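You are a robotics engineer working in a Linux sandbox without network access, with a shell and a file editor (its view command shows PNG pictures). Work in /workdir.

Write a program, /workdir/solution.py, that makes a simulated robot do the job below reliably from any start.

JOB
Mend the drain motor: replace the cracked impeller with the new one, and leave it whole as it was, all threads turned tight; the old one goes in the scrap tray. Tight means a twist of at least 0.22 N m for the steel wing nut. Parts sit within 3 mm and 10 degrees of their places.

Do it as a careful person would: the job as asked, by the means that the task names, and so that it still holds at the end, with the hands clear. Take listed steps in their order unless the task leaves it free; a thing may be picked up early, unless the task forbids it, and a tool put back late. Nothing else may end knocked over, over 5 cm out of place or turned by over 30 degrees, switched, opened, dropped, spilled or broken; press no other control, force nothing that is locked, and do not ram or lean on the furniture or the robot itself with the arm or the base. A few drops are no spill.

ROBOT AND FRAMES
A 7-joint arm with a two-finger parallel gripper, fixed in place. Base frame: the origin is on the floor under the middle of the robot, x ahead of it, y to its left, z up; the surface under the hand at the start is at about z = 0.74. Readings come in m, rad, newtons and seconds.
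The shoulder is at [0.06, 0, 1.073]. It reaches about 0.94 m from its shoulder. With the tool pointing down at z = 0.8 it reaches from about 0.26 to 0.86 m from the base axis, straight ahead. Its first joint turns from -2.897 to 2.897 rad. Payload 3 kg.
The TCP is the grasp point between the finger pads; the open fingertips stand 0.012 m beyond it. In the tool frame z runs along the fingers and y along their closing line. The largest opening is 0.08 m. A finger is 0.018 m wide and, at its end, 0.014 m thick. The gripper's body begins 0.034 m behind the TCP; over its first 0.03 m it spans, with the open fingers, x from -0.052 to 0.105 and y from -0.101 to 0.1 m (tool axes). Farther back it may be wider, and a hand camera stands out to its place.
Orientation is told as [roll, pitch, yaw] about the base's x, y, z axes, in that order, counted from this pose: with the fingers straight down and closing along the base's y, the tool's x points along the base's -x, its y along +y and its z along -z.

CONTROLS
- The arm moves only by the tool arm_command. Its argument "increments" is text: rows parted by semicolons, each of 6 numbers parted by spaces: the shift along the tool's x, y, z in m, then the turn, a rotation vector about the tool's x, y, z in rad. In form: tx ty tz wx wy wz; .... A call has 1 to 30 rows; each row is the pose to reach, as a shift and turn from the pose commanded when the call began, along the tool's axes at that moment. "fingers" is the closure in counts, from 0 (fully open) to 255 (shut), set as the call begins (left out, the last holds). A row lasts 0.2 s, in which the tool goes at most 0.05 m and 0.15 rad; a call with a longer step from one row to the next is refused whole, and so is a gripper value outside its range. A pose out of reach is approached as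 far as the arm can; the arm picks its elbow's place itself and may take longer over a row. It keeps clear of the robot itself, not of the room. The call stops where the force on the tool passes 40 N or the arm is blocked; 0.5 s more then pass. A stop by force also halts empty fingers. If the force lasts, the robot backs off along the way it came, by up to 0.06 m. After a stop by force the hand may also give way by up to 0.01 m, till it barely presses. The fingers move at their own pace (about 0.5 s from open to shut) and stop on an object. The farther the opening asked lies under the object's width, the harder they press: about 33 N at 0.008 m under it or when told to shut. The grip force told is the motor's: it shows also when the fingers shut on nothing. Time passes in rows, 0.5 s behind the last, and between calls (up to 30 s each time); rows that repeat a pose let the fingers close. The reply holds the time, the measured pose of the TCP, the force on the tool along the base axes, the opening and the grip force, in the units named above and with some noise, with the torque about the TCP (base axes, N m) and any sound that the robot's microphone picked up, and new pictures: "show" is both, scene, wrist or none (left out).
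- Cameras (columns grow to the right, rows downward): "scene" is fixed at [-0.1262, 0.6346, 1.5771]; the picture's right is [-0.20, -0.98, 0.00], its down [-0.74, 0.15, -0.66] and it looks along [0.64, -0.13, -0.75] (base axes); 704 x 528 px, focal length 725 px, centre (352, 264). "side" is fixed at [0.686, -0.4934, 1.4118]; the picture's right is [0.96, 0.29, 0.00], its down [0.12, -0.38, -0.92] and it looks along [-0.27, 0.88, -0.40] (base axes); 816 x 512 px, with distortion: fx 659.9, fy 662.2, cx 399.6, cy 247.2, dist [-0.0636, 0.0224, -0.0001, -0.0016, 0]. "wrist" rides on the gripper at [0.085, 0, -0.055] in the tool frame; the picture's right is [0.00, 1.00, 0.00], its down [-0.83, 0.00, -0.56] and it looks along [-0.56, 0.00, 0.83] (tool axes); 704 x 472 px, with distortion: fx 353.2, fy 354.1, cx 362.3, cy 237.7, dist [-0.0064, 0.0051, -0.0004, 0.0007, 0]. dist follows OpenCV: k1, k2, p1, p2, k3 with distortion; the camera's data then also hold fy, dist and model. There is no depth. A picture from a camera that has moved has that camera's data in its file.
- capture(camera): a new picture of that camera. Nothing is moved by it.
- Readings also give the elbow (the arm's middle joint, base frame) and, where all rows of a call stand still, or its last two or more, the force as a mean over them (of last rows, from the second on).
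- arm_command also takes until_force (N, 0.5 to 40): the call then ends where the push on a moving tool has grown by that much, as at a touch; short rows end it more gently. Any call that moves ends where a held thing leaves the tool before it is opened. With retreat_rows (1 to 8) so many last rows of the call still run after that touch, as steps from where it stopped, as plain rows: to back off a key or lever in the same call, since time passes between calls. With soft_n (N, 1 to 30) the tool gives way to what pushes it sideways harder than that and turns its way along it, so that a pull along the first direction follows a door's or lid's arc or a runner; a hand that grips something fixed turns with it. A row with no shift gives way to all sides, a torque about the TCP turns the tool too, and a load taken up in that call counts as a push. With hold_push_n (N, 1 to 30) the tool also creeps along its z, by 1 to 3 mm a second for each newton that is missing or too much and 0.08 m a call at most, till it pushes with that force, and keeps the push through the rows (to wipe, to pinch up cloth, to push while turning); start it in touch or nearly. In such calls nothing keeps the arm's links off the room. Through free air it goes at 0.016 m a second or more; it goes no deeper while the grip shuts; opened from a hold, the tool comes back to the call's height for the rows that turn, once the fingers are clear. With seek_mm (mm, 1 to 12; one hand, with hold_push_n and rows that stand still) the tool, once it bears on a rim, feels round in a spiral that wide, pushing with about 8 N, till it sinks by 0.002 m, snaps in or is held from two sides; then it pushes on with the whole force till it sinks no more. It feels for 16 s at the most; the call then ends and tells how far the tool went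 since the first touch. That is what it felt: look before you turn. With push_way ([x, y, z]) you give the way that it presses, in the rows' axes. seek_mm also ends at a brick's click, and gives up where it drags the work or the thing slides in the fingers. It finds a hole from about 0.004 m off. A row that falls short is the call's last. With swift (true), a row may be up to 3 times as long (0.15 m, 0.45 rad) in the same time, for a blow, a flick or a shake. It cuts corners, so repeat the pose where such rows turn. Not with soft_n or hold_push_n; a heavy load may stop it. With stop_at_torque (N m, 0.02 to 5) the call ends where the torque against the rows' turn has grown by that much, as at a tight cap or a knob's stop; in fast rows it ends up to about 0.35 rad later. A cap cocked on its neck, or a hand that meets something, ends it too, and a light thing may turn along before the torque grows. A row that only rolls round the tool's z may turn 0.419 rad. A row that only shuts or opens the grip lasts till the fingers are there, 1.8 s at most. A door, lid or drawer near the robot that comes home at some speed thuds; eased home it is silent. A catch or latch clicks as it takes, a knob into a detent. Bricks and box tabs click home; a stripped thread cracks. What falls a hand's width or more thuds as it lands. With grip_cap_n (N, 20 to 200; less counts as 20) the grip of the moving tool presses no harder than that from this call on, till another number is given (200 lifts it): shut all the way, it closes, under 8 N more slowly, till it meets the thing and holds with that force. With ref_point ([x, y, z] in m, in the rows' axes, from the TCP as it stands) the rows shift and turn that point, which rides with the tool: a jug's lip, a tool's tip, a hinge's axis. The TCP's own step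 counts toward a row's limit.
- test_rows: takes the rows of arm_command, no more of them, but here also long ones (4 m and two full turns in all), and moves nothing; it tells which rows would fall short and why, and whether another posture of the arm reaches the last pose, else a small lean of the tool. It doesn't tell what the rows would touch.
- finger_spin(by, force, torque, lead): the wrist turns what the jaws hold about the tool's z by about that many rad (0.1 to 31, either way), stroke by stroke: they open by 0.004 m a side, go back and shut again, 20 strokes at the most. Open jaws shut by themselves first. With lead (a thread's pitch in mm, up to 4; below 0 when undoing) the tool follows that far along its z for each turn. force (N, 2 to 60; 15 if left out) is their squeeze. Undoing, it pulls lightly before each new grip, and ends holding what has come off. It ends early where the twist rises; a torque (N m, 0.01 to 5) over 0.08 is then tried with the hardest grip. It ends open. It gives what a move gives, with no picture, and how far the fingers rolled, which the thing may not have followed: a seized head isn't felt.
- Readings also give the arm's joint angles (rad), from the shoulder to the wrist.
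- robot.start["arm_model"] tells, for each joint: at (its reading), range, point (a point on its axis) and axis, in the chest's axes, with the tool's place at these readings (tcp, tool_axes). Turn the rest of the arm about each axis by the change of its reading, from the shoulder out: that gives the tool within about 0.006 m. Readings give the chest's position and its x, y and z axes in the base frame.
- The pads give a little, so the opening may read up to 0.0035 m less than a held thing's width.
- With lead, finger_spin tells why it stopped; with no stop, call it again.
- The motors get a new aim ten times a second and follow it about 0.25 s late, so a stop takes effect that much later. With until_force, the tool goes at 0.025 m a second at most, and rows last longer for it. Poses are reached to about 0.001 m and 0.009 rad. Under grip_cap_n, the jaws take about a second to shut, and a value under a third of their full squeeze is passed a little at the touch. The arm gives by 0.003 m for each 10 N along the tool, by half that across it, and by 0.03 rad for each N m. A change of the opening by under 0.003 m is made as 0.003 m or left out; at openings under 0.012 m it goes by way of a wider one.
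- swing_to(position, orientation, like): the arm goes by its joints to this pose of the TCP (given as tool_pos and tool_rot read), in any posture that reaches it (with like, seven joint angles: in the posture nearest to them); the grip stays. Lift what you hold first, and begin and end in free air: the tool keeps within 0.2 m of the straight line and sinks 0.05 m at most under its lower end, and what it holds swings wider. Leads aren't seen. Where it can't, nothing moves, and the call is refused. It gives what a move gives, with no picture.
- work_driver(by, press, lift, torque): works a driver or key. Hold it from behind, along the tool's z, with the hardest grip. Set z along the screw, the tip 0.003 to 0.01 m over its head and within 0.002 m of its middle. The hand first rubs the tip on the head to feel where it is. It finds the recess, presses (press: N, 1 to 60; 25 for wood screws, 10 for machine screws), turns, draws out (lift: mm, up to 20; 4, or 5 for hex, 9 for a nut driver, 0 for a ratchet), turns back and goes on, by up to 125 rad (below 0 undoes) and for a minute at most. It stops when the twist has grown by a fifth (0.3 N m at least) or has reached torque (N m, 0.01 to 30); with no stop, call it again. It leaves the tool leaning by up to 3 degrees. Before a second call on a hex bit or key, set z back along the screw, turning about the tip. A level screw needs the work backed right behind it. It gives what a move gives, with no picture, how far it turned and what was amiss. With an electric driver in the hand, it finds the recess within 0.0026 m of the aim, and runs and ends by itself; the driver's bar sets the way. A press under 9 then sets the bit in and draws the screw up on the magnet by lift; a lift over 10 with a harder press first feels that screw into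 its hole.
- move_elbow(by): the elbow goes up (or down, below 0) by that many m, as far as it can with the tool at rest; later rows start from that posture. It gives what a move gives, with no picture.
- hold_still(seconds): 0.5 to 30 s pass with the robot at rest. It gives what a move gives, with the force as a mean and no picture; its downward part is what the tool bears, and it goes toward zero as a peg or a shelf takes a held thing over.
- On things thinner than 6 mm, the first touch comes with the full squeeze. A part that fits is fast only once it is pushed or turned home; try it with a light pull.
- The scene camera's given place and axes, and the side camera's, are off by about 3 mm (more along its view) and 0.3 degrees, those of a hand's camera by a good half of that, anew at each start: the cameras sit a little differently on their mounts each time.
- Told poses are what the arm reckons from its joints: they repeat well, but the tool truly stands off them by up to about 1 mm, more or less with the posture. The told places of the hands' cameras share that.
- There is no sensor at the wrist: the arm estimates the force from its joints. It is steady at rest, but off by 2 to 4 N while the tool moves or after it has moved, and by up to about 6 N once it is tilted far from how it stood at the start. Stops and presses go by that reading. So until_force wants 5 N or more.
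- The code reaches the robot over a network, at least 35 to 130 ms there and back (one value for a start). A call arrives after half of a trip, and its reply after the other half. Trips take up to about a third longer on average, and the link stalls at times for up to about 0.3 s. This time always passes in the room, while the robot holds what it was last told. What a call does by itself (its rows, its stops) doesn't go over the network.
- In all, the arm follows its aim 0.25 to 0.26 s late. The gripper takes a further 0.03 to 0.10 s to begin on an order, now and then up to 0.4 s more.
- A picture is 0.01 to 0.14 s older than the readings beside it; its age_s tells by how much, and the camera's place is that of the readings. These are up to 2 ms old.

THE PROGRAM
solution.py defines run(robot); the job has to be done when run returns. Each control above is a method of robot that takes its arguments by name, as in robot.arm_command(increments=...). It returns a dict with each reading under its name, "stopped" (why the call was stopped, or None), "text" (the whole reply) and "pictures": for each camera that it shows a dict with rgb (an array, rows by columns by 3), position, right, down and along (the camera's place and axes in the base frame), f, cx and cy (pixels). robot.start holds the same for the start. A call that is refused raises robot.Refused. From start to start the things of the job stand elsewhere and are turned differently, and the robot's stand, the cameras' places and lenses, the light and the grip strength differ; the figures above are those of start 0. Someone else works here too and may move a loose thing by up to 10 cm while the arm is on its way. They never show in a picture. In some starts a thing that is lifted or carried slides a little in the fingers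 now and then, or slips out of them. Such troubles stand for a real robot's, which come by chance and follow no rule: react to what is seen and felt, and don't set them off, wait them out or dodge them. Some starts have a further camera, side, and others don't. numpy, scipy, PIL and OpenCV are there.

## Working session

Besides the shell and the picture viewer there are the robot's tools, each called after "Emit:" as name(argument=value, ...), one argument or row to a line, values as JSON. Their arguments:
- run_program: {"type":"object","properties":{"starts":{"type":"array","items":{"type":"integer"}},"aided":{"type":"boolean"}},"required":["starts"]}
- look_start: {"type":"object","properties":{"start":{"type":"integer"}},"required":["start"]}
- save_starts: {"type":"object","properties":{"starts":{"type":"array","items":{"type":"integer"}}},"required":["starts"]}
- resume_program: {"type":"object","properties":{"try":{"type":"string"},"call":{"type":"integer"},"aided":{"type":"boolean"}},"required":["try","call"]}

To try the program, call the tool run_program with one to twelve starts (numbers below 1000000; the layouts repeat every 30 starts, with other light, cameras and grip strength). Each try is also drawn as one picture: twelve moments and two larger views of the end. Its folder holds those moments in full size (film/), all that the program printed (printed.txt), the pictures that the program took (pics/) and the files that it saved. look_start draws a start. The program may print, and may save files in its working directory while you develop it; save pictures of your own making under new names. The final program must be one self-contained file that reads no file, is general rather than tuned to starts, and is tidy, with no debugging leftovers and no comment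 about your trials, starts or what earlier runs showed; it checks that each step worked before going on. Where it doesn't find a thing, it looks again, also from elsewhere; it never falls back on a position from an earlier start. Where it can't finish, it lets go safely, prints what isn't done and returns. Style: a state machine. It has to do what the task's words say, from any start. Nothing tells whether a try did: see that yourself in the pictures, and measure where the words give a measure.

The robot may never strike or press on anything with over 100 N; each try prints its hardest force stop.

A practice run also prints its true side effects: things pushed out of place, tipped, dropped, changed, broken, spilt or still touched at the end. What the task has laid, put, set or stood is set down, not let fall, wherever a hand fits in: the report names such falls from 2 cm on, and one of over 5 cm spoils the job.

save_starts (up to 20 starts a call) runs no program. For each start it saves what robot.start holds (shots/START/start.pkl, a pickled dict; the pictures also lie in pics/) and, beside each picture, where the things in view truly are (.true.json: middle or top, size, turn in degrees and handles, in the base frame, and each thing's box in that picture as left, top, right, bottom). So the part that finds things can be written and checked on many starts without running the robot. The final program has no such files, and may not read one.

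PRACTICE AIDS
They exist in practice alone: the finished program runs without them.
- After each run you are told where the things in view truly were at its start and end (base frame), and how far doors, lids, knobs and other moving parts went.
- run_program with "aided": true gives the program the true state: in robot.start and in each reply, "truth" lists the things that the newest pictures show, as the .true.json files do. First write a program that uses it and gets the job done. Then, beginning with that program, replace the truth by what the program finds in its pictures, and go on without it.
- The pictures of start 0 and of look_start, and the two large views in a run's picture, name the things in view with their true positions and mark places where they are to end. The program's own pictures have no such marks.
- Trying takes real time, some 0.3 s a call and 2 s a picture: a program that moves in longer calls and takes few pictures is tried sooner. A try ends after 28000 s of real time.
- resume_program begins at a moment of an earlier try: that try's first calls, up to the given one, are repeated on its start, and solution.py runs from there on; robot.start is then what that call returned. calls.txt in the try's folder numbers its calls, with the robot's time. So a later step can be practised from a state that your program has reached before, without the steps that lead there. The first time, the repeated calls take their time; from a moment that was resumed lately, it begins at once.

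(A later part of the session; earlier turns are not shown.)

```bash
cd /workdir && cat src/d_view.py src/e_arm.py
```

```text
# ------------------------------------------------------------------ vision

class View:
    """One picture, freed of distortion, with its camera, its edges and its colours."""

    BINS = 12
    EDGE = 0.02
    WOOD = (0.19, 0.29)     # the bench's log(red / green) and log(green / blue), to balance the colours by

    def __init__(self, picture, mount=np.eye(4), blockers=(), frame=np.eye(4)):
        self.focal = np.array([picture["f"], picture.get("fy", picture["f"])])
        self.centre = np.array([picture["cx"], picture["cy"]]) - 0.5
        lens = np.array([[self.focal[0], 0, self.centre[0]], [0, self.focal[1], self.centre[1]], [0, 0, 1]])
        rgb = np.asarray(picture["rgb"], np.float32)
        self.size = np.array(rgb.shape[1::-1])
        maps = cv2.initUndistortRectifyMap(lens, np.array(picture.get("dist", np.zeros(5)), float),
                                           None, lens, rgb.shape[1::-1], cv2.CV_32FC1)
        rgb = cv2.remap(rgb, *maps, cv2.INTER_CUBIC, borderMode=cv2.BORDER_REPLICATE)
        self.rgb = cv2.GaussianBlur(np.clip(rgb, 0, 255), (0, 0), 0.8)
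        told = pose(picture["position"])
        told[:3, :3] = np.array([picture["right"], picture["down"], picture["along"]]).T
        self.told = np.linalg.inv(frame) @ told
        self.camera = self.told @ mount
        self.blockers = list(blockers)
        self.tone = np.log(self.rgb + 30)
        self.dx = cv2.Sobel(self.tone, cv2.CV_32F, 1, 0, scale=1 / 8)
        self.dy = cv2.Sobel(self.tone, cv2.CV_32F, 0, 1, scale=1 / 8)
        red, green, blue = np.moveaxis(np.log(self.rgb + 4), -1, 0)
        warm, sandy = red - green, green - blue
        wood = (np.abs(warm - self.WOOD[0]) < 0.12) & (np.abs(sandy - self.WOOD[1]) < 0.13)
        if wood.mean() > 0.1:
            warm, sandy = warm - np.median(warm[wood]) + self.WOOD[0], sandy - np.median(sandy[wood]) + self.WOOD[1]
        self.tints = (ANY + GREY * ((warm + sandy < 0.27) & (np.abs(warm) < 0.2)) + RED * (warm > 0.55)
                      + YELLOW * ((sandy > 0.5) & (warm < 0.4) & (warm > 0) & (sandy > 2 * warm))
                      + BROWN * ((warm > 0.1) & (warm < 0.4) & (sandy > 0.18))).astype(np.uint8)

    @property
    def eye(self):
        return self.camera[:3, 3]

    def project(self, points, camera=None):
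        camera = self.camera if camera is None else camera
        local = (points - camera[:3, 3]) @ camera[:3, :3]
        return self.centre + self.focal * local[..., :2] / np.maximum(local[..., 2:], 1e-3)

    def scale(self, point):
        """Pixels per metre at a point."""
        return self.focal[0] / max((point - self.eye) @ self.camera[:3, 2], 0.03)

    def inside(self, pixels, border=3):
        return np.all((pixels >= border) & (pixels < self.size - 1 - border), axis=-1)

    def cells(self, pixels):
        column, row = np.moveaxis(np.clip(np.round(pixels), 0, self.size - 1).astype(int), -1, 0)
        return row, column

    def tinted(self, points, tint):
        """Which points are in the picture at a spot of this colour."""
        pixels = self.project(points)
        return self.inside(pixels) & (self.tints[self.cells(pixels)] & tint > 0)

    def shows(self, points, blockers=()):
        """Which points lie in the picture and are not hidden."""
        seen = self.inside(self.project(points))
        for shape, where in (*self.blockers, *blockers):
            seen[seen] = ~shape.hides(where, self.eye, points[seen])
        return seen

    def covered(self, things):
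        """Which pixels show one of the things, or lie close by."""
        mask = np.zeros(self.size[::-1], np.uint8)
        for shape, placed in things:
            for solid in shape.solids:
                pixels = np.clip(self.project(apply(placed, solid.corners)), -9000, 9000)
                cv2.fillConvexPoly(mask, cv2.convexHull(np.int32(pixels)), 1)
        return cv2.dilate(mask, cv2.getStructuringElement(cv2.MORPH_ELLIPSE, (17, 17))) > 0

    def changes(self, earlier, centre, moved):
        """How much the picture differs near each pixel from an earlier one from the same place; nan at the moved things."""
        points = centre + 0.1 * np.array([(1, 0, 0), (0, 1, 0), (-1, 0, 0), (0, -1, 0)])
        warp = cv2.getPerspectiveTransform(*(np.float32(view.project(points)) for view in (earlier, self)))
        change = self.tone - cv2.warpPerspective(earlier.tone, warp, self.tone.shape[1::-1], borderMode=cv2.BORDER_REPLICATE)
        unknown = self.covered([*moved, *self.blockers, *earlier.blockers])
        change[unknown] = np.median(change, axis=(0, 1))
        change = cv2.GaussianBlur(np.abs(change - cv2.GaussianBlur(change, (0, 0), 12)).max(axis=2), (0, 0), 3)
        return np.where(unknown, np.nan, cv2.dilate(change, np.ones((9, 9), np.uint8)))

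    def outline(self, shape, placed, blockers=(), most=600):
        """The part's visible edge samples: their indices, pixels and normals, and the share in view."""
        index = shape.facing_edges(placed, self.eye)
        index = index[np.linspace(0, len(index) - 1, min(len(index), most)).astype(int)]
        index = index[~shape.hides(placed, self.eye, apply(placed, shape.points[index]))]
        seen = self.shows(apply(placed, shape.points[index]), blockers)
        index = index[seen]
        pixels = self.project(apply(placed, shape.points[index]))
        along = unit(self.project(apply(placed, shape.points[index] + 0.1 * MM * shape.tangents[index])) - pixels)
        return index, pixels, np.c_[-along[:, 1], along[:, 0]], seen.sum() / max(len(seen), 1)

    def responses(self, slack):
        """For each edge direction, how much it stands out within so many pixels."""
        xx, xy, yy = (np.mean(a * b, axis=2) for a, b in ((self.dx, self.dx), (self.dx, self.dy), (self.dy, self.dy)))
        strength = (xx + yy) / (xx + yy + self.EDGE ** 2)
        direction = np.arctan2(2 * xy, xx - yy)
        patch = np.ones((2 * slack + 1, 2 * slack + 1), np.uint8)
        maps = np.array([cv2.dilate(strength * np.maximum(np.cos(direction - angle), 0) ** 4, patch)
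                         for angle in np.arange(self.BINS, dtype=np.float32) * 2 * np.pi / self.BINS])
        return maps - 0.7 * maps.mean(axis=0)

    def nearest_edges(self, pixels, normals, reach):
        """Offsets along the normals to the likeliest edges, and the trust in each."""
        steps = np.arange(-reach - 1, reach + 1.01, 0.5)
        lines = (pixels[:, None] + steps[:, None] * normals[:, None]).astype(np.float32)
        dx, dy = (cv2.remap(image, lines, None, cv2.INTER_LINEAR) for image in (self.dx, self.dy))
        nx, ny = normals[:, :1, None], normals[:, 1:, None]
        across = np.sqrt(np.mean((dx * nx + dy * ny) ** 2, axis=2))
        along = np.sqrt(np.mean((dx * ny - dy * nx) ** 2, axis=2))
        before, middle, after = across[:, :-2], across[:, 1:-1], across[:, 2:]
        peak = (middle >= before) & (middle > after) & (middle > 1.5 * along[:, 1:-1])
        strength = peak * middle / (middle + self.EDGE)
        best = np.argmax(strength * np.exp(-0.5 * (steps[1:-1] / reach) ** 2), axis=1)
        at = np.arange(len(pixels)), best
        bend = np.minimum(before[at] - 2 * middle[at] + after[at], -1e-9)
        return steps[1:-1][best] + 0.25 * np.clip((before[at] - after[at]) / bend, -1, 1), strength[at]

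    def tint_share(self, shape, index, inner):
        """The share of the part's coloured samples that show their colour at the given points."""
        tints = shape.tints[index]
        hits = (self.tints[self.cells(self.project(inner))] & tints) > 0
        return (hits.sum(axis=-1) + 1) / (np.count_nonzero(tints) + 1)

    def match(self, shape, placed, blockers=()):
        """How well the picture bears out the part at this pose, from 0 to 1."""
        index, pixels, normals, share = self.outline(shape, placed, blockers)
        if len(index) < 20:
            return 0.0
        leeway = 0.8 + 0.3 * MM * self.scale(placed[:3, 3])
        offsets, trust = self.nearest_edges(pixels, normals, np.ceil(2 * leeway))
        edges = np.mean(np.minimum(trust / 0.4, 1) * np.exp(-0.5 * (offsets / leeway) ** 2))
        return edges * self.tint_share(shape, index, apply(placed, shape.inner[index])) ** 0.5 * min(1, share / 0.4)


def refine(views, shape, placed, spread, slack, blockers=(), mount=None):
    """Fits a part's pose to the edges in the views.

    spread tells how far the pose may be off (shift and turn, base axes) and slack
    how far its edges may be, in metres. With a mount, the hand camera's mount is
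    fitted too. Gives the pose and the mount.
    """
    spread = np.r_[spread, MOUNT_SPREAD if mount is not None else np.zeros(6)]
    free = np.flatnonzero(spread)
    change = np.zeros(12)

    def posed(values):
        return nudged(placed, values[:6]), None if mount is None else nudged(mount, values[6:])

    def pixels_of(view, points, values):
        where, mounted = posed(values)
        return view.project(apply(where, points), None if mounted is None else view.told @ mounted)

    for share in (1, 1, 0.5, 0.25, 0, 0):
        where, mounted = posed(change)
        rows = []
        for view in views:
            if mounted is not None:
                view.camera = view.told @ mounted
            index, pixels, normals, _ = view.outline(shape, where, blockers)
            if len(index):
                reach = np.ceil(max(2, share * slack * view.scale(where[:3, 3])))
                offsets, trust = view.nearest_edges(pixels, normals, reach)
                slopes = [np.sum((pixels_of(view, shape.points[index], change + 1e-6 * step) - pixels) * normals, axis=1)
                          for step in np.eye(12)[free]]
                rows.append((np.transpose(slopes) / 1e-6, offsets, trust, np.full(len(index), reach)))
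        if not rows:
            break
        slopes, offsets, trust, reach = map(np.concatenate, zip(*rows))
        step = np.zeros(len(free))
        for width in (1.0, 0.6, 0.4, 0.4, 0.4):
            weights = trust ** 2 / (1 + ((slopes @ step - offsets) / (width * reach)) ** 2) ** 2 / reach ** 2
            step = np.linalg.solve(slopes.T @ (slopes * weights[:, None]) + np.diag(spread[free] ** -2.0),
                                   slopes.T @ (weights * offsets) - change[free] / spread[free] ** 2)
        change[free] += step
    return posed(change)


def best_fits(view, shape, guesses, spread, slack, blockers=()):
    """Refines each guess; gives (match, pose) pairs, the best first."""
    fits = [refine([view], shape, guess, spread, slack, blockers)[0] for guess in guesses]
    return sorted(((view.match(shape, placed, blockers), placed) for placed in fits), key=itemgetter(0), reverse=True)


def search(view, shape, anchor, rests, centre, radius, blockers=(), floors=np.asarray, tries=6):
    """Looks for a part in a circle; gives (match, pose) pairs, the best first.

    rests are the poses that the part may have, up to a shift. The shifts are level,
    unless floors raises them. anchor is a point of the part and the colour that the
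    picture must show there. So many tries are refined for each tilt among the rests.
    """
    step = min(0.07 * shape.radius, 8 * MM)
    point, tint = np.asarray(anchor[0]) * MM, anchor[1]
    spots = floors(grid(centre, radius + np.linalg.norm(point), step))
    coloured = cv2.dilate(view.tints & tint, np.ones((3, 3), np.uint8))
    responses, tiles, found = cache(view.responses), {}, []
    for rest in rests:
        offset = apply(rest, point)
        level = round(offset[2], 3)
        if level not in tiles:
            likely = spots[coloured[view.cells(view.project(spots + level * UP))] > 0]
            likely = likely[view.shows(likely + level * UP, blockers)]
            tile = np.unique(np.round(likely / (0.25 * (view.eye[2] - level))), axis=0, return_inverse=True)[1].ravel()
            tiles[level] = [likely[tile == number] for number in np.unique(tile)]
        for places in tiles[level]:
            places = places[np.linalg.norm((places - offset - centre) * LEVEL, axis=1) <= radius]
            if not len(places):
                continue
            middle = places.mean(axis=0)
            placed = shifted(rest, middle - offset * LEVEL)
            index, _, normals, _ = view.outline(shape, placed, most=240)
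            if len(index) < 20:
                continue
            shifts = (places - middle)[:, None]
            pixels = view.project(apply(placed, shape.points[index]) + shifts)
            bins = np.round(np.arctan2(normals[:, 1], normals[:, 0]) * view.BINS / np.pi).astype(int) % view.BINS
            slack = int(np.ceil(1.5 ** np.round(np.log(0.7 * step * view.scale(placed[:3, 3])) / np.log(1.5))))
            scores = np.mean(responses(slack)[(bins, *view.cells(pixels))] * view.inside(pixels), axis=1)
            scores *= view.tint_share(shape, index, apply(placed, shape.inner[index]) + shifts)
            found.append((scores.max(), shifted(placed, shifts[scores.argmax(), 0])))
    chosen = []
    for _, placed in sorted(found, key=itemgetter(0), reverse=True):
        rivals = [other for other in chosen if abs(other[2, 2] - placed[2, 2]) < 1e-3]
        if len(rivals) < tries and all(apart(placed, other) > 4 * step or turn_between(placed, other) > 0.3 for other in rivals):
            chosen.append(placed)
    fits = best_fits(view, shape, chosen, ON_A_LEVEL, 2 * step, blockers)
    for changes in (np.outer(np.arange(-3, 4) * 0.12, np.eye(6)[5]), np.pad(grid((0, 0), 2.2 * step, 1.5 * step), [(0, 0), (0, 3)])):
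        nearby = [nudged(placed, change) for _, placed in fits[:1] for change in changes]
        fits[:1] = best_fits(view, shape, nearby, ON_A_LEVEL, step, blockers)[:1]
    return fits


def find_leaflets(views, pump):
    """The leaflets behind the pump, by the long edges where the bench turns white."""
    step = 3 * MM
    depths, widths = np.arange(0.06, 0.33, step), np.arange(-0.8, 0.5, step)
    points = apply(pump, np.stack(np.meshgrid(depths, widths, [0.0], indexing="ij"), axis=-1)[:, :, 0])
    before, behind = (points + pump[:3, 0] * shift for shift in (-7 * MM, 5 * MM))
    edge = np.any([view.tinted(before, BROWN) & view.tinted(behind, GREY) for view in views], axis=0)
    bench = np.any([view.tinted(behind, BROWN) for view in views], axis=0)
    evidence = np.float32(np.where(edge, 1.0, -0.5 * bench))
    length = int((LEAFLET.high[1] - LEAFLET.low[1]) / step)
    leaflets = []
    for _ in range(2):
        lines = []
        for yaw in np.radians(np.arange(-10, 10.5, 1.0)):
            line = np.zeros((2 * int(length * 0.1) + 1, length), np.float32)
            across = np.arange(length)
            line[len(line) // 2 - np.round(np.tan(yaw) * (across - length // 2)).astype(int), across] = 1 / length
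            support = cv2.filter2D(evidence, -1, line, borderType=cv2.BORDER_CONSTANT)
            support = cv2.blur(support, (1, 3))
            row, column = np.unravel_index(support.argmax(), support.shape)
            lines.append((support[row, column], depths[row], widths[column], yaw))
        support, depth, width, yaw = max(lines)
        if support > 0.15:
            leaflets.append((LEAFLET, pump @ pose((depth, width, 0), yaw)))
            evidence[:, np.abs(widths - width) < LEAFLET.high[1]] = -0.2
    return leaflets


# --------------------------------------------------------------------- arm

class Trouble(Exception):
    """A step did not work out."""


class Arm:
    """Moves the hand by poses and keeps track of the pose that was last commanded."""

    TOOL_AXES = np.array([-1.0, 1.0, -1.0])
    ROW_SHIFT, ROW_TURN, ROW_ROLL, MOST_ROWS = 0.04, 0.13, 0.4, 30
    WRIST_UP, WRIST_ASIDE, REACH = 0.21, 0.088, (0.2, 0.705)
    UPPER_ARM, FOREARM, FOREARM_KINK = 0.327, 0.393, 0.21
    ROLL_MARGIN = 0.45
    MAST_AZIMUTH, FOLDS = 1.9, (2.85, 2.2, 1.5, 0.8)

    def __init__(self, robot):
        self.robot = robot
        model = robot.start["arm_model"]
        self.shoulder = np.add(robot.start["chest position"], model["point"][0])
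        self.roll_middle = np.mean(model["range"][6])
        self.roll_room = np.ptp(model["range"][6]) / 2 - self.ROLL_MARGIN
        self.read(robot.start)
        self.aim = self.hand
        self.opening = self.width
        self.cramped = False        # whether the joints did not allow the last move

    def read(self, reply):
        self.reply = reply
        self.hand = pose(reply["tool_pos"], rotvec=Rotation.from_euler("xyz", reply["tool_rot"]).as_rotvec())
        self.width = reply["width"]
        return reply

    def azimuth(self, hand):
        return np.arctan2(*(hand[:3, 3] - self.shoulder)[1::-1])

    def easy_yaw(self, hand):
        """The yaw at which the wrist joint is in the middle of its range at this place."""
        return self.azimuth(hand) - self.roll_middle

    def roll_off(self, hand):
        return wrap(yaw_of(hand) - self.easy_yaw(hand))

    def wrist(self, hand):
        """The pose of the joint that bends the wrist, with y along its axis."""
        towards = np.arctan2(*apply(np.linalg.inv(hand), self.shoulder)[1::-1])
        return hand @ pose(yaw=towards) @ pose((self.WRIST_ASIDE, 0, self.WRIST_UP))

    def bend(self, hand):
        """The angle by which the hand bends down from the forearm, with the elbow up. The wrist flips where it is 0."""
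        way = self.wrist(hand)[:3, 3] - self.shoulder
        reach = np.linalg.norm(way)
        corner = np.arccos(np.clip((reach ** 2 + self.FOREARM ** 2 - self.UPPER_ARM ** 2) / (2 * reach * self.FOREARM), -1, 1))
        forearm = np.arcsin(way[2] / reach) - corner - self.FOREARM_KINK
        return forearm - np.arctan2(-hand[2, 2], -hand[:3, 2] @ unit(way * LEVEL))

    def reaches(self, hand):
        reach = np.linalg.norm(self.wrist(hand)[:3, 3] - self.shoulder)
        return (self.REACH[0] < reach < self.REACH[1] and self.azimuth(hand) < self.MAST_AZIMUTH
                and abs(self.roll_off(hand)) < self.roll_room and self.bend(hand) > 0.08)

    def raised(self, hand, height):
        """The hand pose brought to this height, and drawn in as far as the arm's reach asks."""
        hand = shifted(hand, (height - hand[2, 3]) * UP)
        way = self.wrist(hand)[:3, 3] - self.shoulder
        excess = np.linalg.norm(way[:2]) - np.sqrt(self.REACH[1] ** 2 - way[2] ** 2)
        return shifted(hand, -max(0, excess) * unit(way * LEVEL))

    def line(self, start, end, shift=ROW_SHIFT, turn=ROW_TURN):
        """Poses along a straight move, turning the way that the wrist joint allows."""
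        swing = wrap(self.azimuth(end) - self.azimuth(start)) + self.roll_off(end) - self.roll_off(start)
        lean = turn_of(np.linalg.inv(pose(yaw=swing) @ start) @ end)
        way = end[:3, 3] - start[:3, 3]
        count = int(max(1, np.ceil(np.linalg.norm(way) / shift), np.ceil((abs(swing) + np.linalg.norm(lean)) / turn)))
        return [nudged(start, share * np.r_[way, swing * UP]) @ pose(rotvec=share * lean)
                for share in np.arange(1, count + 1) / count]

    @staticmethod
    def arc(start, axis, angle, rise, step=ROW_TURN):
        """Poses of a screw motion about the z of the pose axis."""
        count = int(max(1, np.ceil(abs(angle) / step)))
        return [axis @ pose(share * rise * UP, share * angle) @ np.linalg.inv(axis) @ start
                for share in np.arange(1, count + 1) / count]

    def rows(self, poses):
        """The poses as shifts and turns from the pose last commanded, in the tool's axes."""
        back, rows = np.linalg.inv(self.aim), []
        for target in poses[:self.MOST_ROWS]:
            step = back @ target
            turn = turn_of(step) * self.TOOL_AXES
            if rows and np.linalg.norm(turn - rows[-1][3:]) > np.pi:
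                turn -= 2 * np.pi * unit(turn)
            rows.append(np.r_[step[:3, 3] * self.TOOL_AXES, turn])
        return rows

    @staticmethod
    def written(rows):
        return "; ".join(" ".join(f"{value:.6f}" for value in row) for row in rows)

    def can_follow(self, *targets):
        """Asks the robot whether its joints allow straight moves by way of the targets."""
        poses = [hand for leg in zip((self.aim, *targets), targets) for hand in self.line(*leg, shift=0.1, turn=0.4)]
        return "would fall short" not in self.robot.test_rows(increments=self.written(self.rows(poses)))["text"]

    def follow(self, poses, opening=None, **options):
        """Runs through the poses; tells whether something stopped the move."""
        if opening is not None:
            self.opening = opening
            options["fingers"] = int(round(255 * (1 - opening / 0.08)))
        while poses:
            rows = list(takewhile(lambda row: np.linalg.norm(row[3:]) < 3.6, self.rows(poses)))
            stopped = self.read(self.robot.arm_command(increments=self.written(rows), **options))["stopped"]
            self.aim = self.hand if stopped or "hold_push_n" in options else poses[len(rows) - 1]
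            if stopped:
                return True
            poses = poses[len(rows):]
        return False

    def move(self, *targets, opening=None, gently=False):
        """Moves through free air by way of the targets."""
        poses = []
        for start, end in zip((self.aim, *targets), targets):
            poses += self.line(start, end, self.ROW_SHIFT / (2 if gently else 1)) + [end]
        stopped = self.follow(poses, opening)
        error = np.r_[self.hand[:3, 3] - self.aim[:3, 3], turn_of(self.hand @ np.linalg.inv(self.aim))]
        self.cramped = not stopped and (np.linalg.norm(error[:3]) > 5 * MM or np.linalg.norm(error[3:]) > 0.05)
        if stopped or self.cramped:
            self.aim = self.hand
            raise Trouble(f"the hand did not arrive ({self.reply['stopped'] or 'out of reach'})")
        self.aim = nudged(self.aim, 0.4 * error)

    def try_swing(self, target):
        """Goes by the joints to a pose in free air, in an easy posture; tells whether the robot found a way."""
        like = [self.azimuth(target), 0, 0, 2.1, 0, 1.2, self.roll_middle - self.roll_off(target)]
        orientation = Rotation.from_matrix(target[:3, :3]).as_euler("xyz")
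        try:
            self.read(self.robot.swing_to(position=target[:3, 3].tolist(), orientation=orientation.tolist(),
                                          like=[float(angle) for angle in like]))
        except self.robot.Refused:
            return False
        self.aim = self.hand
        return not self.reply["stopped"]

    def swing(self, target, opening=None):
        """Goes to a pose high over the bench. If the camera mast is in the way, the arm folds over its shoulder first."""
        for azimuth in self.FOLDS:
            if self.try_swing(target):
                break
            self.try_swing(pose(self.shoulder, azimuth) @ pose((0.12, 0, 0.33), -self.roll_middle))
        self.move(target, opening=opening)

    def feel(self, target, force=6):
        """Moves slowly towards the target; tells whether the hand touched something."""
        return self.follow(self.line(self.aim, target, shift=4 * MM), until_force=force)

    def seek(self, force):
        """Feels round for the way down."""
        way = self.aim[:3, :3].T @ -UP * self.TOOL_AXES
        self.follow([self.aim] * 5, hold_push_n=force, seek_mm=4, push_way=[float(value) for value in way])

    def grip(self, opening):
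        self.follow([self.aim], opening)

    def twist(self):
        """The torque about the upright that the resting hand bears."""
        return np.mean([self.read(self.robot.hold_still(seconds=0.5))["wrist_torque"][2] for _ in range(4)])

    def raise_elbow(self, leeway=0.12):
        """Brings the elbow back up where it has drifted to one side."""
        aside = np.cross(unit((self.hand[:3, 3] - self.shoulder) * LEVEL), self.reply["elbow"] - self.shoulder)[2]
        if abs(aside) > leeway:
            self.read(self.robot.move_elbow(by=0.3))

    def picture(self):
        self.follow([self.aim], show="wrist")
        return self.reply["pictures"]["wrist"]
```

```bash
cd /workdir && cat src/f_plan.py
```

```text
# ------------------------------------------------------------------- parts

class Place(Enum):
    PUMP = "fast on the pump"
    STUD = "loose on its stud"
    BENCH = "on the bench"
    TRAY = "in the scrap tray"
    HAND = "in the hand"
    ASTRAY = "astray"
    LOST = "not found"


@dataclass
class Grip:
    """A way to hold a part: the hand's pose in the part's frame, and the part's width there."""

    hand: np.ndarray
    width: float
    awkward: float      # below 1 where the part can be fitted in this grip
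    rights: bool = True     # whether the part is turned upright when it is set down
    play: float = 17 * MM

    @property
    def opening(self):
        return self.width + self.play

    @property
    def plain(self):
        return self.awkward < 1


def grips_at(point, yaws, width, awkward):
    return [Grip(pose(np.array(point) * MM, np.radians(yaw)), width * MM, awkward) for yaw in yaws]


@dataclass(eq=False)
class Part:
    """A loose thing: its model, how it is held, where it belongs and where it is."""

    name: str
    shape: Shape
    anchor: tuple               # a point (mm) and its colour, to look for
    period: float               # the turn after which it looks the same
    place: Place
    grips: list = ()
    sides: tuple = ()           # the sides it can fall on: tilt and azimuth in degrees
    seat: np.ndarray = None     # its pose in the pump's frame
    entry: float = 0.0          # how far over its seat it meets the stud or the shaft
    sure: float = 0.68          # a match that ends the search for it
    pose: np.ndarray = None     # where it is, or was taken from
    near: np.ndarray = None     # where it was when it got lost

    def lose(self, near):
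        self.place, self.near = Place.LOST, near[:3, 3]

    def middle(self, placed):
        return apply(placed, self.shape.high[2] / 2 * UP)

    def rests(self, sides):
        """The poses in which it touches the bench, tipped by one of these tilts and azimuths."""
        rests = []
        for tilt, azimuth in np.radians(sides):
            tipped = pose(rotvec=(0, tilt, 0)) @ pose(yaw=-azimuth)
            placed = shifted(tipped, (BENCH - lowest([(self.shape, tipped)])) * UP)
            rests += all_round(placed, step=0.2) if tilt else all_round(placed, self.period)
        return rests


def wing_nut(name, side):
    grips = grips_at((0, 0, 15), (90, -90), 13.5, 0) + grips_at((0, 0, 16), (0, 180), 38, 1.5)
    return Part(name, NUT, ((0, 0, 12), ANY), np.pi, Place.PUMP, grips, ((90, 0), (120, 0)),
                pose(np.array([0, side * STUD_SPACING, NUT_SEAT]) * MM), (STUD_TOP - NUT_SEAT) * MM, SURE_MATCH)


def impeller(name, shape, tint, place):
    grips = grips_at((0, 0, 28.5), range(0, 360, 90), 14.8, 0)
    grips += grips_at((0, 0, 28.5), (yaw for yaw in range(0, 360, 6) if yaw % 90), 20, 1)
    grips += grips_at((0, 0, 7), range(0, 360, 90), 52, 2) + grips_at((0, 0, 1), range(45, 360, 90), 52, 2)
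    return Part(name, shape, ((0, 0, 20), tint), np.pi / 2, place, grips, ((123, 45), (144, 0), (180, 0), (91, 0)),
                pose(SHAFT_FOOT * MM * UP), (SHAFT_TOP - SHAFT_FOOT) * MM)


def cover():
    grips = [grip for yaw in range(-180, 180, 15) for grip in grips_at((0, 0, 58), [yaw], 27, abs(yaw) / 240)]
    grips += grips_at((-52, 0, 18), (0, 180), 22, 2)
    sides = [(180, 0), (127, 0), (90, 0)]
    for side in SIDES:
        grips += grips_at((0, side * STUD_SPACING, 19), (90, -90), 20, 2)
        sides += [(135, side * 140), (129, side * 32), (90, side * 28), (90, side * 130)]
    return Part("cover", COVER, ((0, 0, 45), GREY), 2 * np.pi, Place.PUMP, grips, tuple(sides),
                pose(PLATE_TOP * MM * UP), (STUD_TOP - PLATE_TOP) * MM)


# ---------------------------------------------------------------- planning

class Workplace:
    """What stands on the bench, and the ways for the hand among it."""

    MARGIN = 5 * MM
    HOVER = 0.09
    CEILING = BENCH + 0.41
    STANCES = [pose(rotvec=(0, np.radians(lean), 0)) for lean in (0, 5, -5, 10, -10, 15, -15, 22, -22, 30, -30, 40, 48)]
    PERCHES = np.array([BASE_TOP, CRADLE_TOP, PLATE_TOP, SHAFT_TOP, NUT_SEAT, STUD_TOP]) * MM
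    UNCHANGED, CHANGED = 0.06, 0.1

    def __init__(self, arm):
        self.arm = arm
        self.pump = None
        self.leaflets = []
        self.survey = []        # the first views of the bench
        self.surveyed = []      # the things that they show
        self.bench = None       # the level points at which they show the bench, or a thing on it
        self.changes = []       # the same views taken again, each with how it differs
        self.failed_hands = []
        self.false_sightings = []
        self.random = np.random.default_rng(0)
        self.nuts = [wing_nut("left wing nut", 1), wing_nut("right wing nut", -1)]
        self.cover = cover()
        self.old = impeller("cracked impeller", OLD_IMPELLER, ANY, Place.PUMP)
        self.new = impeller("new impeller", NEW_IMPELLER, GREY, Place.LOST)
        self.tray = Part("scrap tray", TRAY, ((45, 0, 20), RED), np.pi, Place.LOST)
        self.parts = [*self.nuts, self.cover, self.old, self.tray, self.new]

    def others(self, part=None):
        return [other for other in self.parts if other is not part and other.place not in (Place.HAND, Place.LOST)]

    def lost(self):
        return next((part for part in self.parts if part.place == Place.LOST), None)

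    def things(self, without=None):
        """All that stands about, as (shape, pose)."""
        return [(STAND, self.pump), *self.leaflets, *((part.shape, part.pose) for part in self.others(without))]

    def is_over_pump(self, placed):
        return apart(placed, self.pump) < 0.1 and placed[2, 3] > BENCH + 0.06

    def is_in_tray(self, part):
        return self.tray.place == Place.BENCH and np.all(
            np.abs(apply(np.linalg.inv(self.tray.pose), part.middle(part.pose))) < TRAY.high)

    def is_vacant(self, part, placed):
        """Tells whether the part may be at this pose, as no other thing is."""
        axis = np.outer(np.arange(3 * MM, part.shape.high[2], 1 * MM), UP)
        return STAND.distance(self.pump, apply(placed, axis)).min() > -3.3 * MM and all(
            np.linalg.norm(other.middle(other.pose) - part.middle(placed)) > 0.015
            for other in self.others(part) if other is not self.tray and part is not self.tray)

    def is_borne(self, part, placed):
        """Tells whether the part rests on the bench or on another thing at this pose."""
        itself = [(part.shape, placed)]
        height = lowest(itself) - BENCH
        return height > -5 * MM and (height < 6 * MM or gap(itself, self.things(part)) < 5 * MM)

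    def room_at(self, part, points, limit=0.05):
        return np.min([shape.distance(where, points, limit) for shape, where in self.things(part)], axis=0)

    def is_bare(self, points):
        blockers = [(PUMP, self.pump), *self.leaflets]
        return np.any([view.tinted(points, BROWN) & view.shows(points, blockers) for view in self.survey], axis=0)

    def note_survey(self):
        """Keeps what the first views show, to tell later where the bench ends and what has moved."""
        points = grid(self.pump[:3, 3], 0.7, 0.01) + BENCH * UP
        self.bench = KDTree(points[self.is_bare(points) | (self.room_at(None, points) < 0.02), :2])
        self.surveyed = self.things()

    def over_bench(self, points):
        return points[self.bench.query_ball_point(points[:, :2], 0.05, return_length=True) > 25]

    def compare(self, views):
        """Works out how the first views of the bench differ when they are taken again."""
        def is_among(thing, things):
            return any(shape is thing[0] and np.allclose(placed, thing[1], atol=2 * MM) for shape, placed in things)

        before, now = self.surveyed, self.things()
        moved = [thing for thing in before + now if not (is_among(thing, before) and is_among(thing, now))]
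        self.changes = [(view, view.changes(earlier, self.pump[:3, 3], moved)) for earlier, view in zip(self.survey, views)]

    def change_at(self, points):
        """How much each of these views has changed at the points; nan where it does not tell."""
        changes = [np.where(view.shows(points, self.things()), change[view.cells(view.project(points))], np.nan)
                   for view, change in self.changes]
        return np.array(changes or [np.full(len(points), np.nan)])

    def has_changed(self, point):
        return np.sum(self.change_at(point[None]) > self.CHANGED) > 1

    def floors(self, part, heights, spots):
        """The spots at each of the heights where a thing would bear the part, unless nothing has changed there."""
        spots, raised = self.over_bench(spots), []
        for height in heights:
            below, above = (self.room_at(part, spots + (BENCH + height + step * MM) * UP) for step in (-2, 6))
            if height == 0:
                raised.append(spots[above > 0])
            elif part is self.cover:
                raised.append(spots[np.linalg.norm(spots - self.pump[:3, 3] * LEVEL, axis=1) < 0.07] + height * UP)
            else:
                raised.append(spots[(below < 1 * MM) & (above > 5 * MM)] + height * UP)
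        spots = np.concatenate(raised)
        unchanged = np.any(self.change_at(spots + (BENCH + 6 * MM) * UP) < self.UNCHANGED, axis=0)
        return spots if part is self.cover else spots[~unchanged]

    def changed_spots(self):
        """The points on or near the things at which the views agree that something has changed, the clearest first."""
        points = self.over_bench(grid(self.pump[:3, 3], 0.5, 5 * MM))
        points = np.concatenate([points + (BENCH + height) * UP for height in (0.007, 0.02, 0.04)])
        room = self.room_at(None, points)
        points = points[(room > 0) & (np.minimum(room, points[:, 2] - BENCH) < 0.015)]
        changes = self.change_at(points)
        clearness = np.nan_to_num(np.fmin.reduce(np.minimum(changes, 0.25)) * np.sqrt(np.sum(changes > 0, axis=0) / 4))
        while clearness.max() > self.CHANGED:
            near = np.linalg.norm(points - points[clearness.argmax()], axis=1) < 0.08
            log('spot', apply(np.linalg.inv(self.pump), points[clearness.argmax()]).round(3), clearness.max().round(3))
            yield np.average(points[near], axis=0, weights=clearness[near] ** 4)
            clearness[near] = 0

    def find(self, view, part, rests, centre, radius, **options):
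        found = search(view, part.shape, part.anchor, rests, centre, radius, self.things(part), **options)
        return [pair for pair in found if self.is_vacant(part, pair[1])]

    def guesses(self, part, views, centre, radius):
        """Lists of the poses that a lost part may have, the quickest to check first."""
        if part.pose is not None:
            yield [part.pose] if part.seat is None else [part.pose, self.pump @ part.seat]
        for heights in ([0], self.PERCHES)[:2 if part.grips else 1]:
            options = dict(floors=partial(self.floors, part, heights), tries=3)
            rests = part.rests([(0, 0), *part.sides])
            yield [placed for view in views for _, placed in self.find(view, part, rests, centre, radius, **options)[:4]]
        if part.grips and self.has_changed(centre):
            for tilt in range(20, 180, 20):
                azimuths = np.arange(0, np.degrees(part.period), 22.5 / np.sin(np.radians(tilt)))
                rests = part.rests([(tilt, azimuth) for azimuth in azimuths])
                yield [placed for view in views for _, placed in self.find(view, part, rests, centre, part.shape.radius)[:2]]

    def locate(self, part, views, centre, radius):
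        """The likeliest pose of a part that may lie anyhow, and how well two of the views bear it out."""
        best, things = (0.0, None), self.things(part)
        for guesses in self.guesses(part, views, centre, radius):
            for placed in guesses:
                for slack in (6 * MM, 2 * MM):
                    placed = refine(views, part.shape, placed, ANY_WAY, slack, things)[0]
                match = np.mean(sorted(view.match(part.shape, placed, things) for view in views)[-2:])
                log('  cand', round(float(match), 2), part.middle(placed).round(3), np.degrees(tilt_of(placed)).round(), self.is_borne(part, placed), self.is_vacant(part, placed), self.has_changed(part.middle(placed)))
                match += 0.05 * self.has_changed(part.middle(placed))
                match -= 0.05 * sum(apart(placed, other) < 0.01 for other in self.false_sightings)
                if match > best[0] and self.is_vacant(part, placed) and self.is_borne(part, placed):
                    best = (match, placed)
            if best[0] > part.sure:
                break
        return best

    def settle(self, part, placed):
        """Takes a measured pose for a part and works out which place that is."""
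        upright = tilt_of(placed) < 0.15
        bottom = lowest([(part.shape, placed)])
        part.pose, part.place = placed, Place.ASTRAY
        if part is self.tray or (bottom < BENCH + 5 * MM and not self.is_in_tray(part)):
            part.pose = shifted(placed, (BENCH - bottom) * UP)
            if upright or part is self.tray:
                part.pose, part.place = pose(placed[:3, 3] * LEVEL + BENCH * UP, yaw_of(placed)), Place.BENCH
        elif part is self.old and self.is_in_tray(part):
            part.place = Place.TRAY
        elif upright and apart(placed, self.pump @ part.seat) < 3 * MM:
            off = np.linalg.inv(self.pump @ part.seat) @ placed
            if part in self.nuts and off[2, 3] < part.entry + 3 * MM:
                part.pose, part.place = self.pump @ part.seat @ pose(max(0, off[2, 3]) * UP, yaw_of(off)), Place.STUD
            elif abs(off[2, 3]) < 3 * MM and abs(wrap(yaw_of(off), part.period)) < 0.1:
                part.pose, part.place = self.pump @ part.seat, Place.PUMP

    def movers(self, hand, opening, load=None):
        """The fingers, the hand, the wrist and the load, which is a shape and its pose in the hand."""
        return [*fingers_at(hand, opening), (HAND, hand), (WRIST, self.arm.wrist(hand)),
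                *([(load[0], hand @ load[1])] if load else [])]

    def room(self, hand, opening, part, enough=0.02):
        """The least gap while the open hand comes down on the part along its own z; 0 or less where it can't."""
        if not all(self.arm.reaches(hand @ pose(back * UP)) for back in (0, self.HOVER)):
            return -0.05
        obstacles, movers = self.things(part), self.movers(hand, opening)
        least = gap(movers[2:], obstacles, min(enough, lowest(movers[2:]) - BENCH - 2 * MM))
        fingers = gap(movers[:2], obstacles, min(2 * MM, lowest(movers[:2]) - BENCH)) - 1.5 * MM
        if min(least, fingers) <= 0:
            return min(least, fingers)
        for back in np.linspace(0, self.HOVER, 5)[1:]:
            least = gap(self.movers(hand @ pose(back * UP), opening), obstacles, least)
        return least

    def is_attainable(self, hand):
        """Tells whether the arm's joints allow this pose, if the hand is tilted in it."""
        return tilt_of(hand) < 0.1 or self.arm.can_follow(shifted(hand, self.HOVER * UP), hand, hand @ pose(self.HOVER * UP))

    def effort(self, hand):
        """What speaks against a hand pose: a long roll of the wrist, a wrist near flipping, or a failure there."""
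        arm = self.arm
        failures = sum(np.abs(hand - other)[:3, :3].max() < 0.2 and apart(hand, other) < 0.02 for other in self.failed_hands)
        return 0.05 * abs(arm.roll_off(hand) - arm.roll_off(arm.aim)) + 2 * max(0, 0.25 - arm.bend(hand)) + 0.7 * failures

    def grip_options(self, part):
        """(cost, grip) for the ways to take the part as it lies."""
        if part.place in (Place.PUMP, Place.STUD):
            return [(grip.awkward + self.effort(part.pose @ grip.hand), grip) for grip in part.grips if grip.plain]
        options, back, rights = [], np.linalg.inv(part.pose), part is not self.old
        for grip in part.grips:
            jaws = part.pose @ grip.hand
            if abs(jaws[2, 1]) > 0.35:
                continue
            steepest = jaws @ pose(rotvec=(0, np.arctan2(jaws[2, 0], jaws[2, 2]), 0))
            for stance in self.STANCES:
                hand = steepest @ stance
                held = np.linalg.inv(back @ hand)
                tipped = min(tilt_of(other @ held) for other in self.STANCES if other[0, 2] > -0.4) if rights else 0
                sunk = max(0, BENCH + 2 * MM - lowest(fingers_at(hand, grip.opening)))
                for rise in np.arange(sunk, 11 * MM, 4 * MM):
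                    plain = part.place == Place.BENCH and rise == 0 and tilt_of(stance) == 0
                    awkward = grip.awkward if plain else max(1, grip.awkward) + tilt_of(stance) + 30 * rise + 3 * tipped
                    options.append((awkward + self.effort(hand),
                                    Grip(back @ shifted(hand, rise * UP), grip.width, awkward, rights)))
        return options

    def grip_for(self, part):
        """The best of the part's own grips that there is room for, or None."""
        best, itself = (9, None), [(part.shape, part.pose)]
        for cost, grip in sorted(self.grip_options(part), key=lambda option: option[0]):
            if cost >= best[0]:
                break
            hand = part.pose @ grip.hand
            room = self.room(hand, grip.opening, part)
            cost += 200 * max(0, 0.012 - room)
            if room > 3 * MM and cost < best[0] and all(
                    gap(self.movers(hand @ pose(back * UP), opening), itself) > 0
                    for back, opening in ((0, grip.width + 4 * MM), (0, grip.opening), (0.02, grip.opening))
            ) and self.is_attainable(hand):
                best = (cost, grip)
        return best[1]

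    def pinch(self, part, yaw, lean, shift, rise):
        """A grip on whatever of the part comes between the pads at this pose of the hand, and its cost."""
        itself = [(part.shape, part.pose)]
        hand = pose(part.middle(part.pose), yaw) @ pose((shift, 0, 0), rotvec=(0, lean, 0))
        hand = shifted(hand, (lowest(itself) + rise - lowest(fingers_at(hand, 0))) * UP)
        x, y, z = apply(np.linalg.inv(hand) @ part.pose, part.shape.frame).T
        between = y[(np.abs(x) < 10 * MM) & (z > -13 * MM)]
        if np.count_nonzero((np.abs(x) < 7 * MM) & (np.abs(z) < 10 * MM)) < 10 or np.ptp(between) > 0.07:
            return np.inf, None
        hand = hand @ pose((0, (between.max() + between.min()) / 2, 0))
        grip = Grip(np.linalg.inv(part.pose) @ hand, np.ptp(between), 9, rights=False, play=9 * MM)
        room = gap([(HAND, hand)], itself, self.room(hand, grip.opening, part, 6 * MM))
        lever = np.linalg.norm(apply(np.linalg.inv(hand), part.middle(part.pose))[::2])
        cost = 30 * lever + 200 * (6 * MM - room) + self.effort(hand)
        return (cost, grip) if room > 2 * MM else (cost + 3, None)

    def pinch_for(self, part):
        """A way to move a part that none of its own grips gets at, found by refining random pinches."""
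        size = part.shape.radius
        low, high = np.array([-np.pi, -0.6, -size, 0]), np.array([np.pi, 0.9, size, size])
        for _ in range(8):
            samples, best = self.random.uniform(low, high, (1200, 4)), []
            for spread in (0.04, 0.03, 0.02, 0.015, 0.01, 0.007, 0):
                best = sorted(best + [(*self.pinch(part, *sample), sample) for sample in samples], key=itemgetter(0))[:25]
                samples = self.random.normal(np.repeat([sample for *_, sample in best], 8, axis=0), spread * (high - low))
            for _, grip, _ in best:
                if grip is not None and self.is_attainable(part.pose @ grip.hand):
                    return grip
        raise Trouble(f"the hand has no room at the {part.name}")

    def roomy(self, hands, opening, part):
        return (hand for hand in sorted(hands, key=self.effort) if self.room(hand, opening, part) > self.MARGIN)

    def seating_for(self, part, held, opening):
        """A hand pose that brings the held part to its seat."""
        seat = self.pump @ part.seat
        yaws = np.arange(0, 2 * np.pi, part.period)
        if part in self.nuts:
            yaws = [self.arm.easy_yaw(seat) + np.pi / 2 + yaw_of(held) - yaw_of(seat)]
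        for hand in self.roomy([seat @ pose(yaw=yaw) @ np.linalg.inv(held) for yaw in yaws], opening, part):
            return hand
        raise Trouble(f"the hand has no room to fit the {part.name}")

    def placings(self, part, held, grip, spots):
        """Hand poses that set the held part down on one of the spots, those first that leave it the right way up."""
        top = UP if grip.rights else part.pose[2, :3]
        for stance in sorted(self.STANCES, key=lambda stance: np.arccos(np.clip((stance @ held)[2, :3] @ top, -1, 1))
                             + 0.5 * tilt_of(stance)):
            bottom = min(lowest([(part.shape, stance @ held)]), lowest(fingers_at(stance, grip.opening)) - 2 * MM)
            centred = shifted(stance, -part.middle(stance @ held) * LEVEL - bottom * UP)
            for spot in spots:
                yield from self.roomy([shifted(hand, spot) for hand in all_round(centred, step=0.27)], grip.opening, part)

    def scrapping_for(self, held, grip):
        """A hand pose that sets the held cracked impeller down in the tray."""
        spots = apply(self.tray.pose, np.array([(0, 0, TRAY_FLOOR), (15, 0, TRAY_FLOOR), (-15, 0, TRAY_FLOOR)]) * MM)
        for hand in filter(self.is_attainable, self.placings(self.old, held, grip, spots)):
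            return hand
        raise Trouble("the hand has no room at the scrap tray")

    def claims(self, part):
        """The room that the hand will need at the other things on the bench."""
        movers = []
        for other in self.others(part):
            with suppress(Trouble):
                if other is self.tray and self.old.place != Place.TRAY:
                    grip = self.old.grips[0]
                    movers += self.movers(self.scrapping_for(np.linalg.inv(grip.hand), grip), grip.opening)
                elif other.place == Place.BENCH and (grip := self.grip_for(other)):
                    movers += self.movers(other.pose @ grip.hand, grip.opening)
        return movers

    def free_spots(self, part):
        """Bare places on the bench that the part fits on, the handiest first."""
        spots = grid(self.pump[:3, 3], 0.3, 15 * MM) + BENCH * UP
        size = np.linalg.norm(part.shape.corners[:, :2], axis=1).max()
        room = self.room_at(part, spots + 5 * MM * UP, 0.2)
        spots, room = spots[room > size + 0.02], room[room > size + 0.02]
        cost = np.abs(np.linalg.norm(spots - self.pump[:3, 3], axis=1) - 0.17)
        if tilt_of(part.pose) > 0.3:
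            cost += 5 * np.maximum(0, 0.12 - room)
        cost += 2 * np.maximum(0, np.abs(np.linalg.norm((spots - self.arm.shoulder) * LEVEL, axis=1) - 0.55) - 0.13)
        for other in self.others(part):
            wanted = 0.19 if self.cover in (part, other) else 0.13 if other is self.tray else 0.08
            if not self.is_over_pump(other.pose):
                cost += 5 * np.maximum(0, wanted - np.linalg.norm((spots - other.pose[:3, 3]) * LEVEL, axis=1))
        for hand in self.failed_hands:
            cost += np.linalg.norm(spots - hand[:3, 3], axis=1) < size + 0.03
        patch = grid((0, 0), max(size + 0.015, 0.05), 8 * MM)
        return (spot for spot in spots[np.argsort(cost)] if np.mean(self.is_bare(spot + patch)) > 0.95)

    def is_handy(self, part, placed, room):
        """Tells whether the part can well be taken again at this pose."""
        if tilt_of(placed) > 0.15:
            return self.grip_for(replace(part, pose=placed, place=Place.ASTRAY)) is not None
        return any(self.room(placed @ grip.hand, grip.opening, part) > room for grip in part.grips if grip.awkward < 0.2)

    def parking_for(self, part, held, grip):
        """A hand pose that sets the held part on the bench, where it is easy to take again and in nobody's way."""
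        spots, claims = list(islice(self.free_spots(part), 60)), self.claims(part)
        for wanted in (3 * self.MARGIN, self.MARGIN):
            for hand in islice(self.placings(part, held, grip, spots), 400):
                placed = self.stood(part, hand @ held, BENCH) if grip.rights else hand @ held
                clear = gap([(part.shape, placed)], claims) > wanted - self.MARGIN
                if clear and self.is_handy(part, placed, wanted) and self.is_attainable(hand):
                    return hand
        raise Trouble(f"there is no free place for the {part.name}")

    @staticmethod
    def stood(part, placed, floor):
        """The pose that a part takes when it is let go and comes to stand."""
        return pose(part.middle(placed) * LEVEL + floor * UP, yaw_of(placed))

    def clearance(self, hand, opening, load):
        movers = self.movers(hand, opening, load)
        return min(gap(movers, self.things()), lowest(movers) - BENCH)

    def route(self, target, opening, load=None):
        """Waypoints to the target: straight if it is near, or else up, across at the lowest clear height, and down."""
        start = self.arm.aim
        ends = [self.clearance(hand, opening, load) for hand in (start, target)]
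        wanted = min([3 * self.MARGIN, *(0.7 * room for room in ends if room > 0)])
        ways = [[start, target]] if np.linalg.norm(target[:3, 3] - start[:3, 3]) < 0.07 else []
        for height in np.arange(max(start[2, 3], target[2, 3]), self.CEILING + 0.03, 0.02):
            ways.append([start, self.arm.raised(start, height), self.arm.raised(target, height), target])
        for way in ways:
            legs = [leg for leg in zip(way, way[1:]) if not np.allclose(*leg)]
            if all(self.clearance(hand, opening, load) > wanted for leg in legs for hand in self.arm.line(*leg, 0.015, 0.15)):
                return [end for _, end in legs] or [target]
        raise Trouble("there is no clear way for the hand")
```

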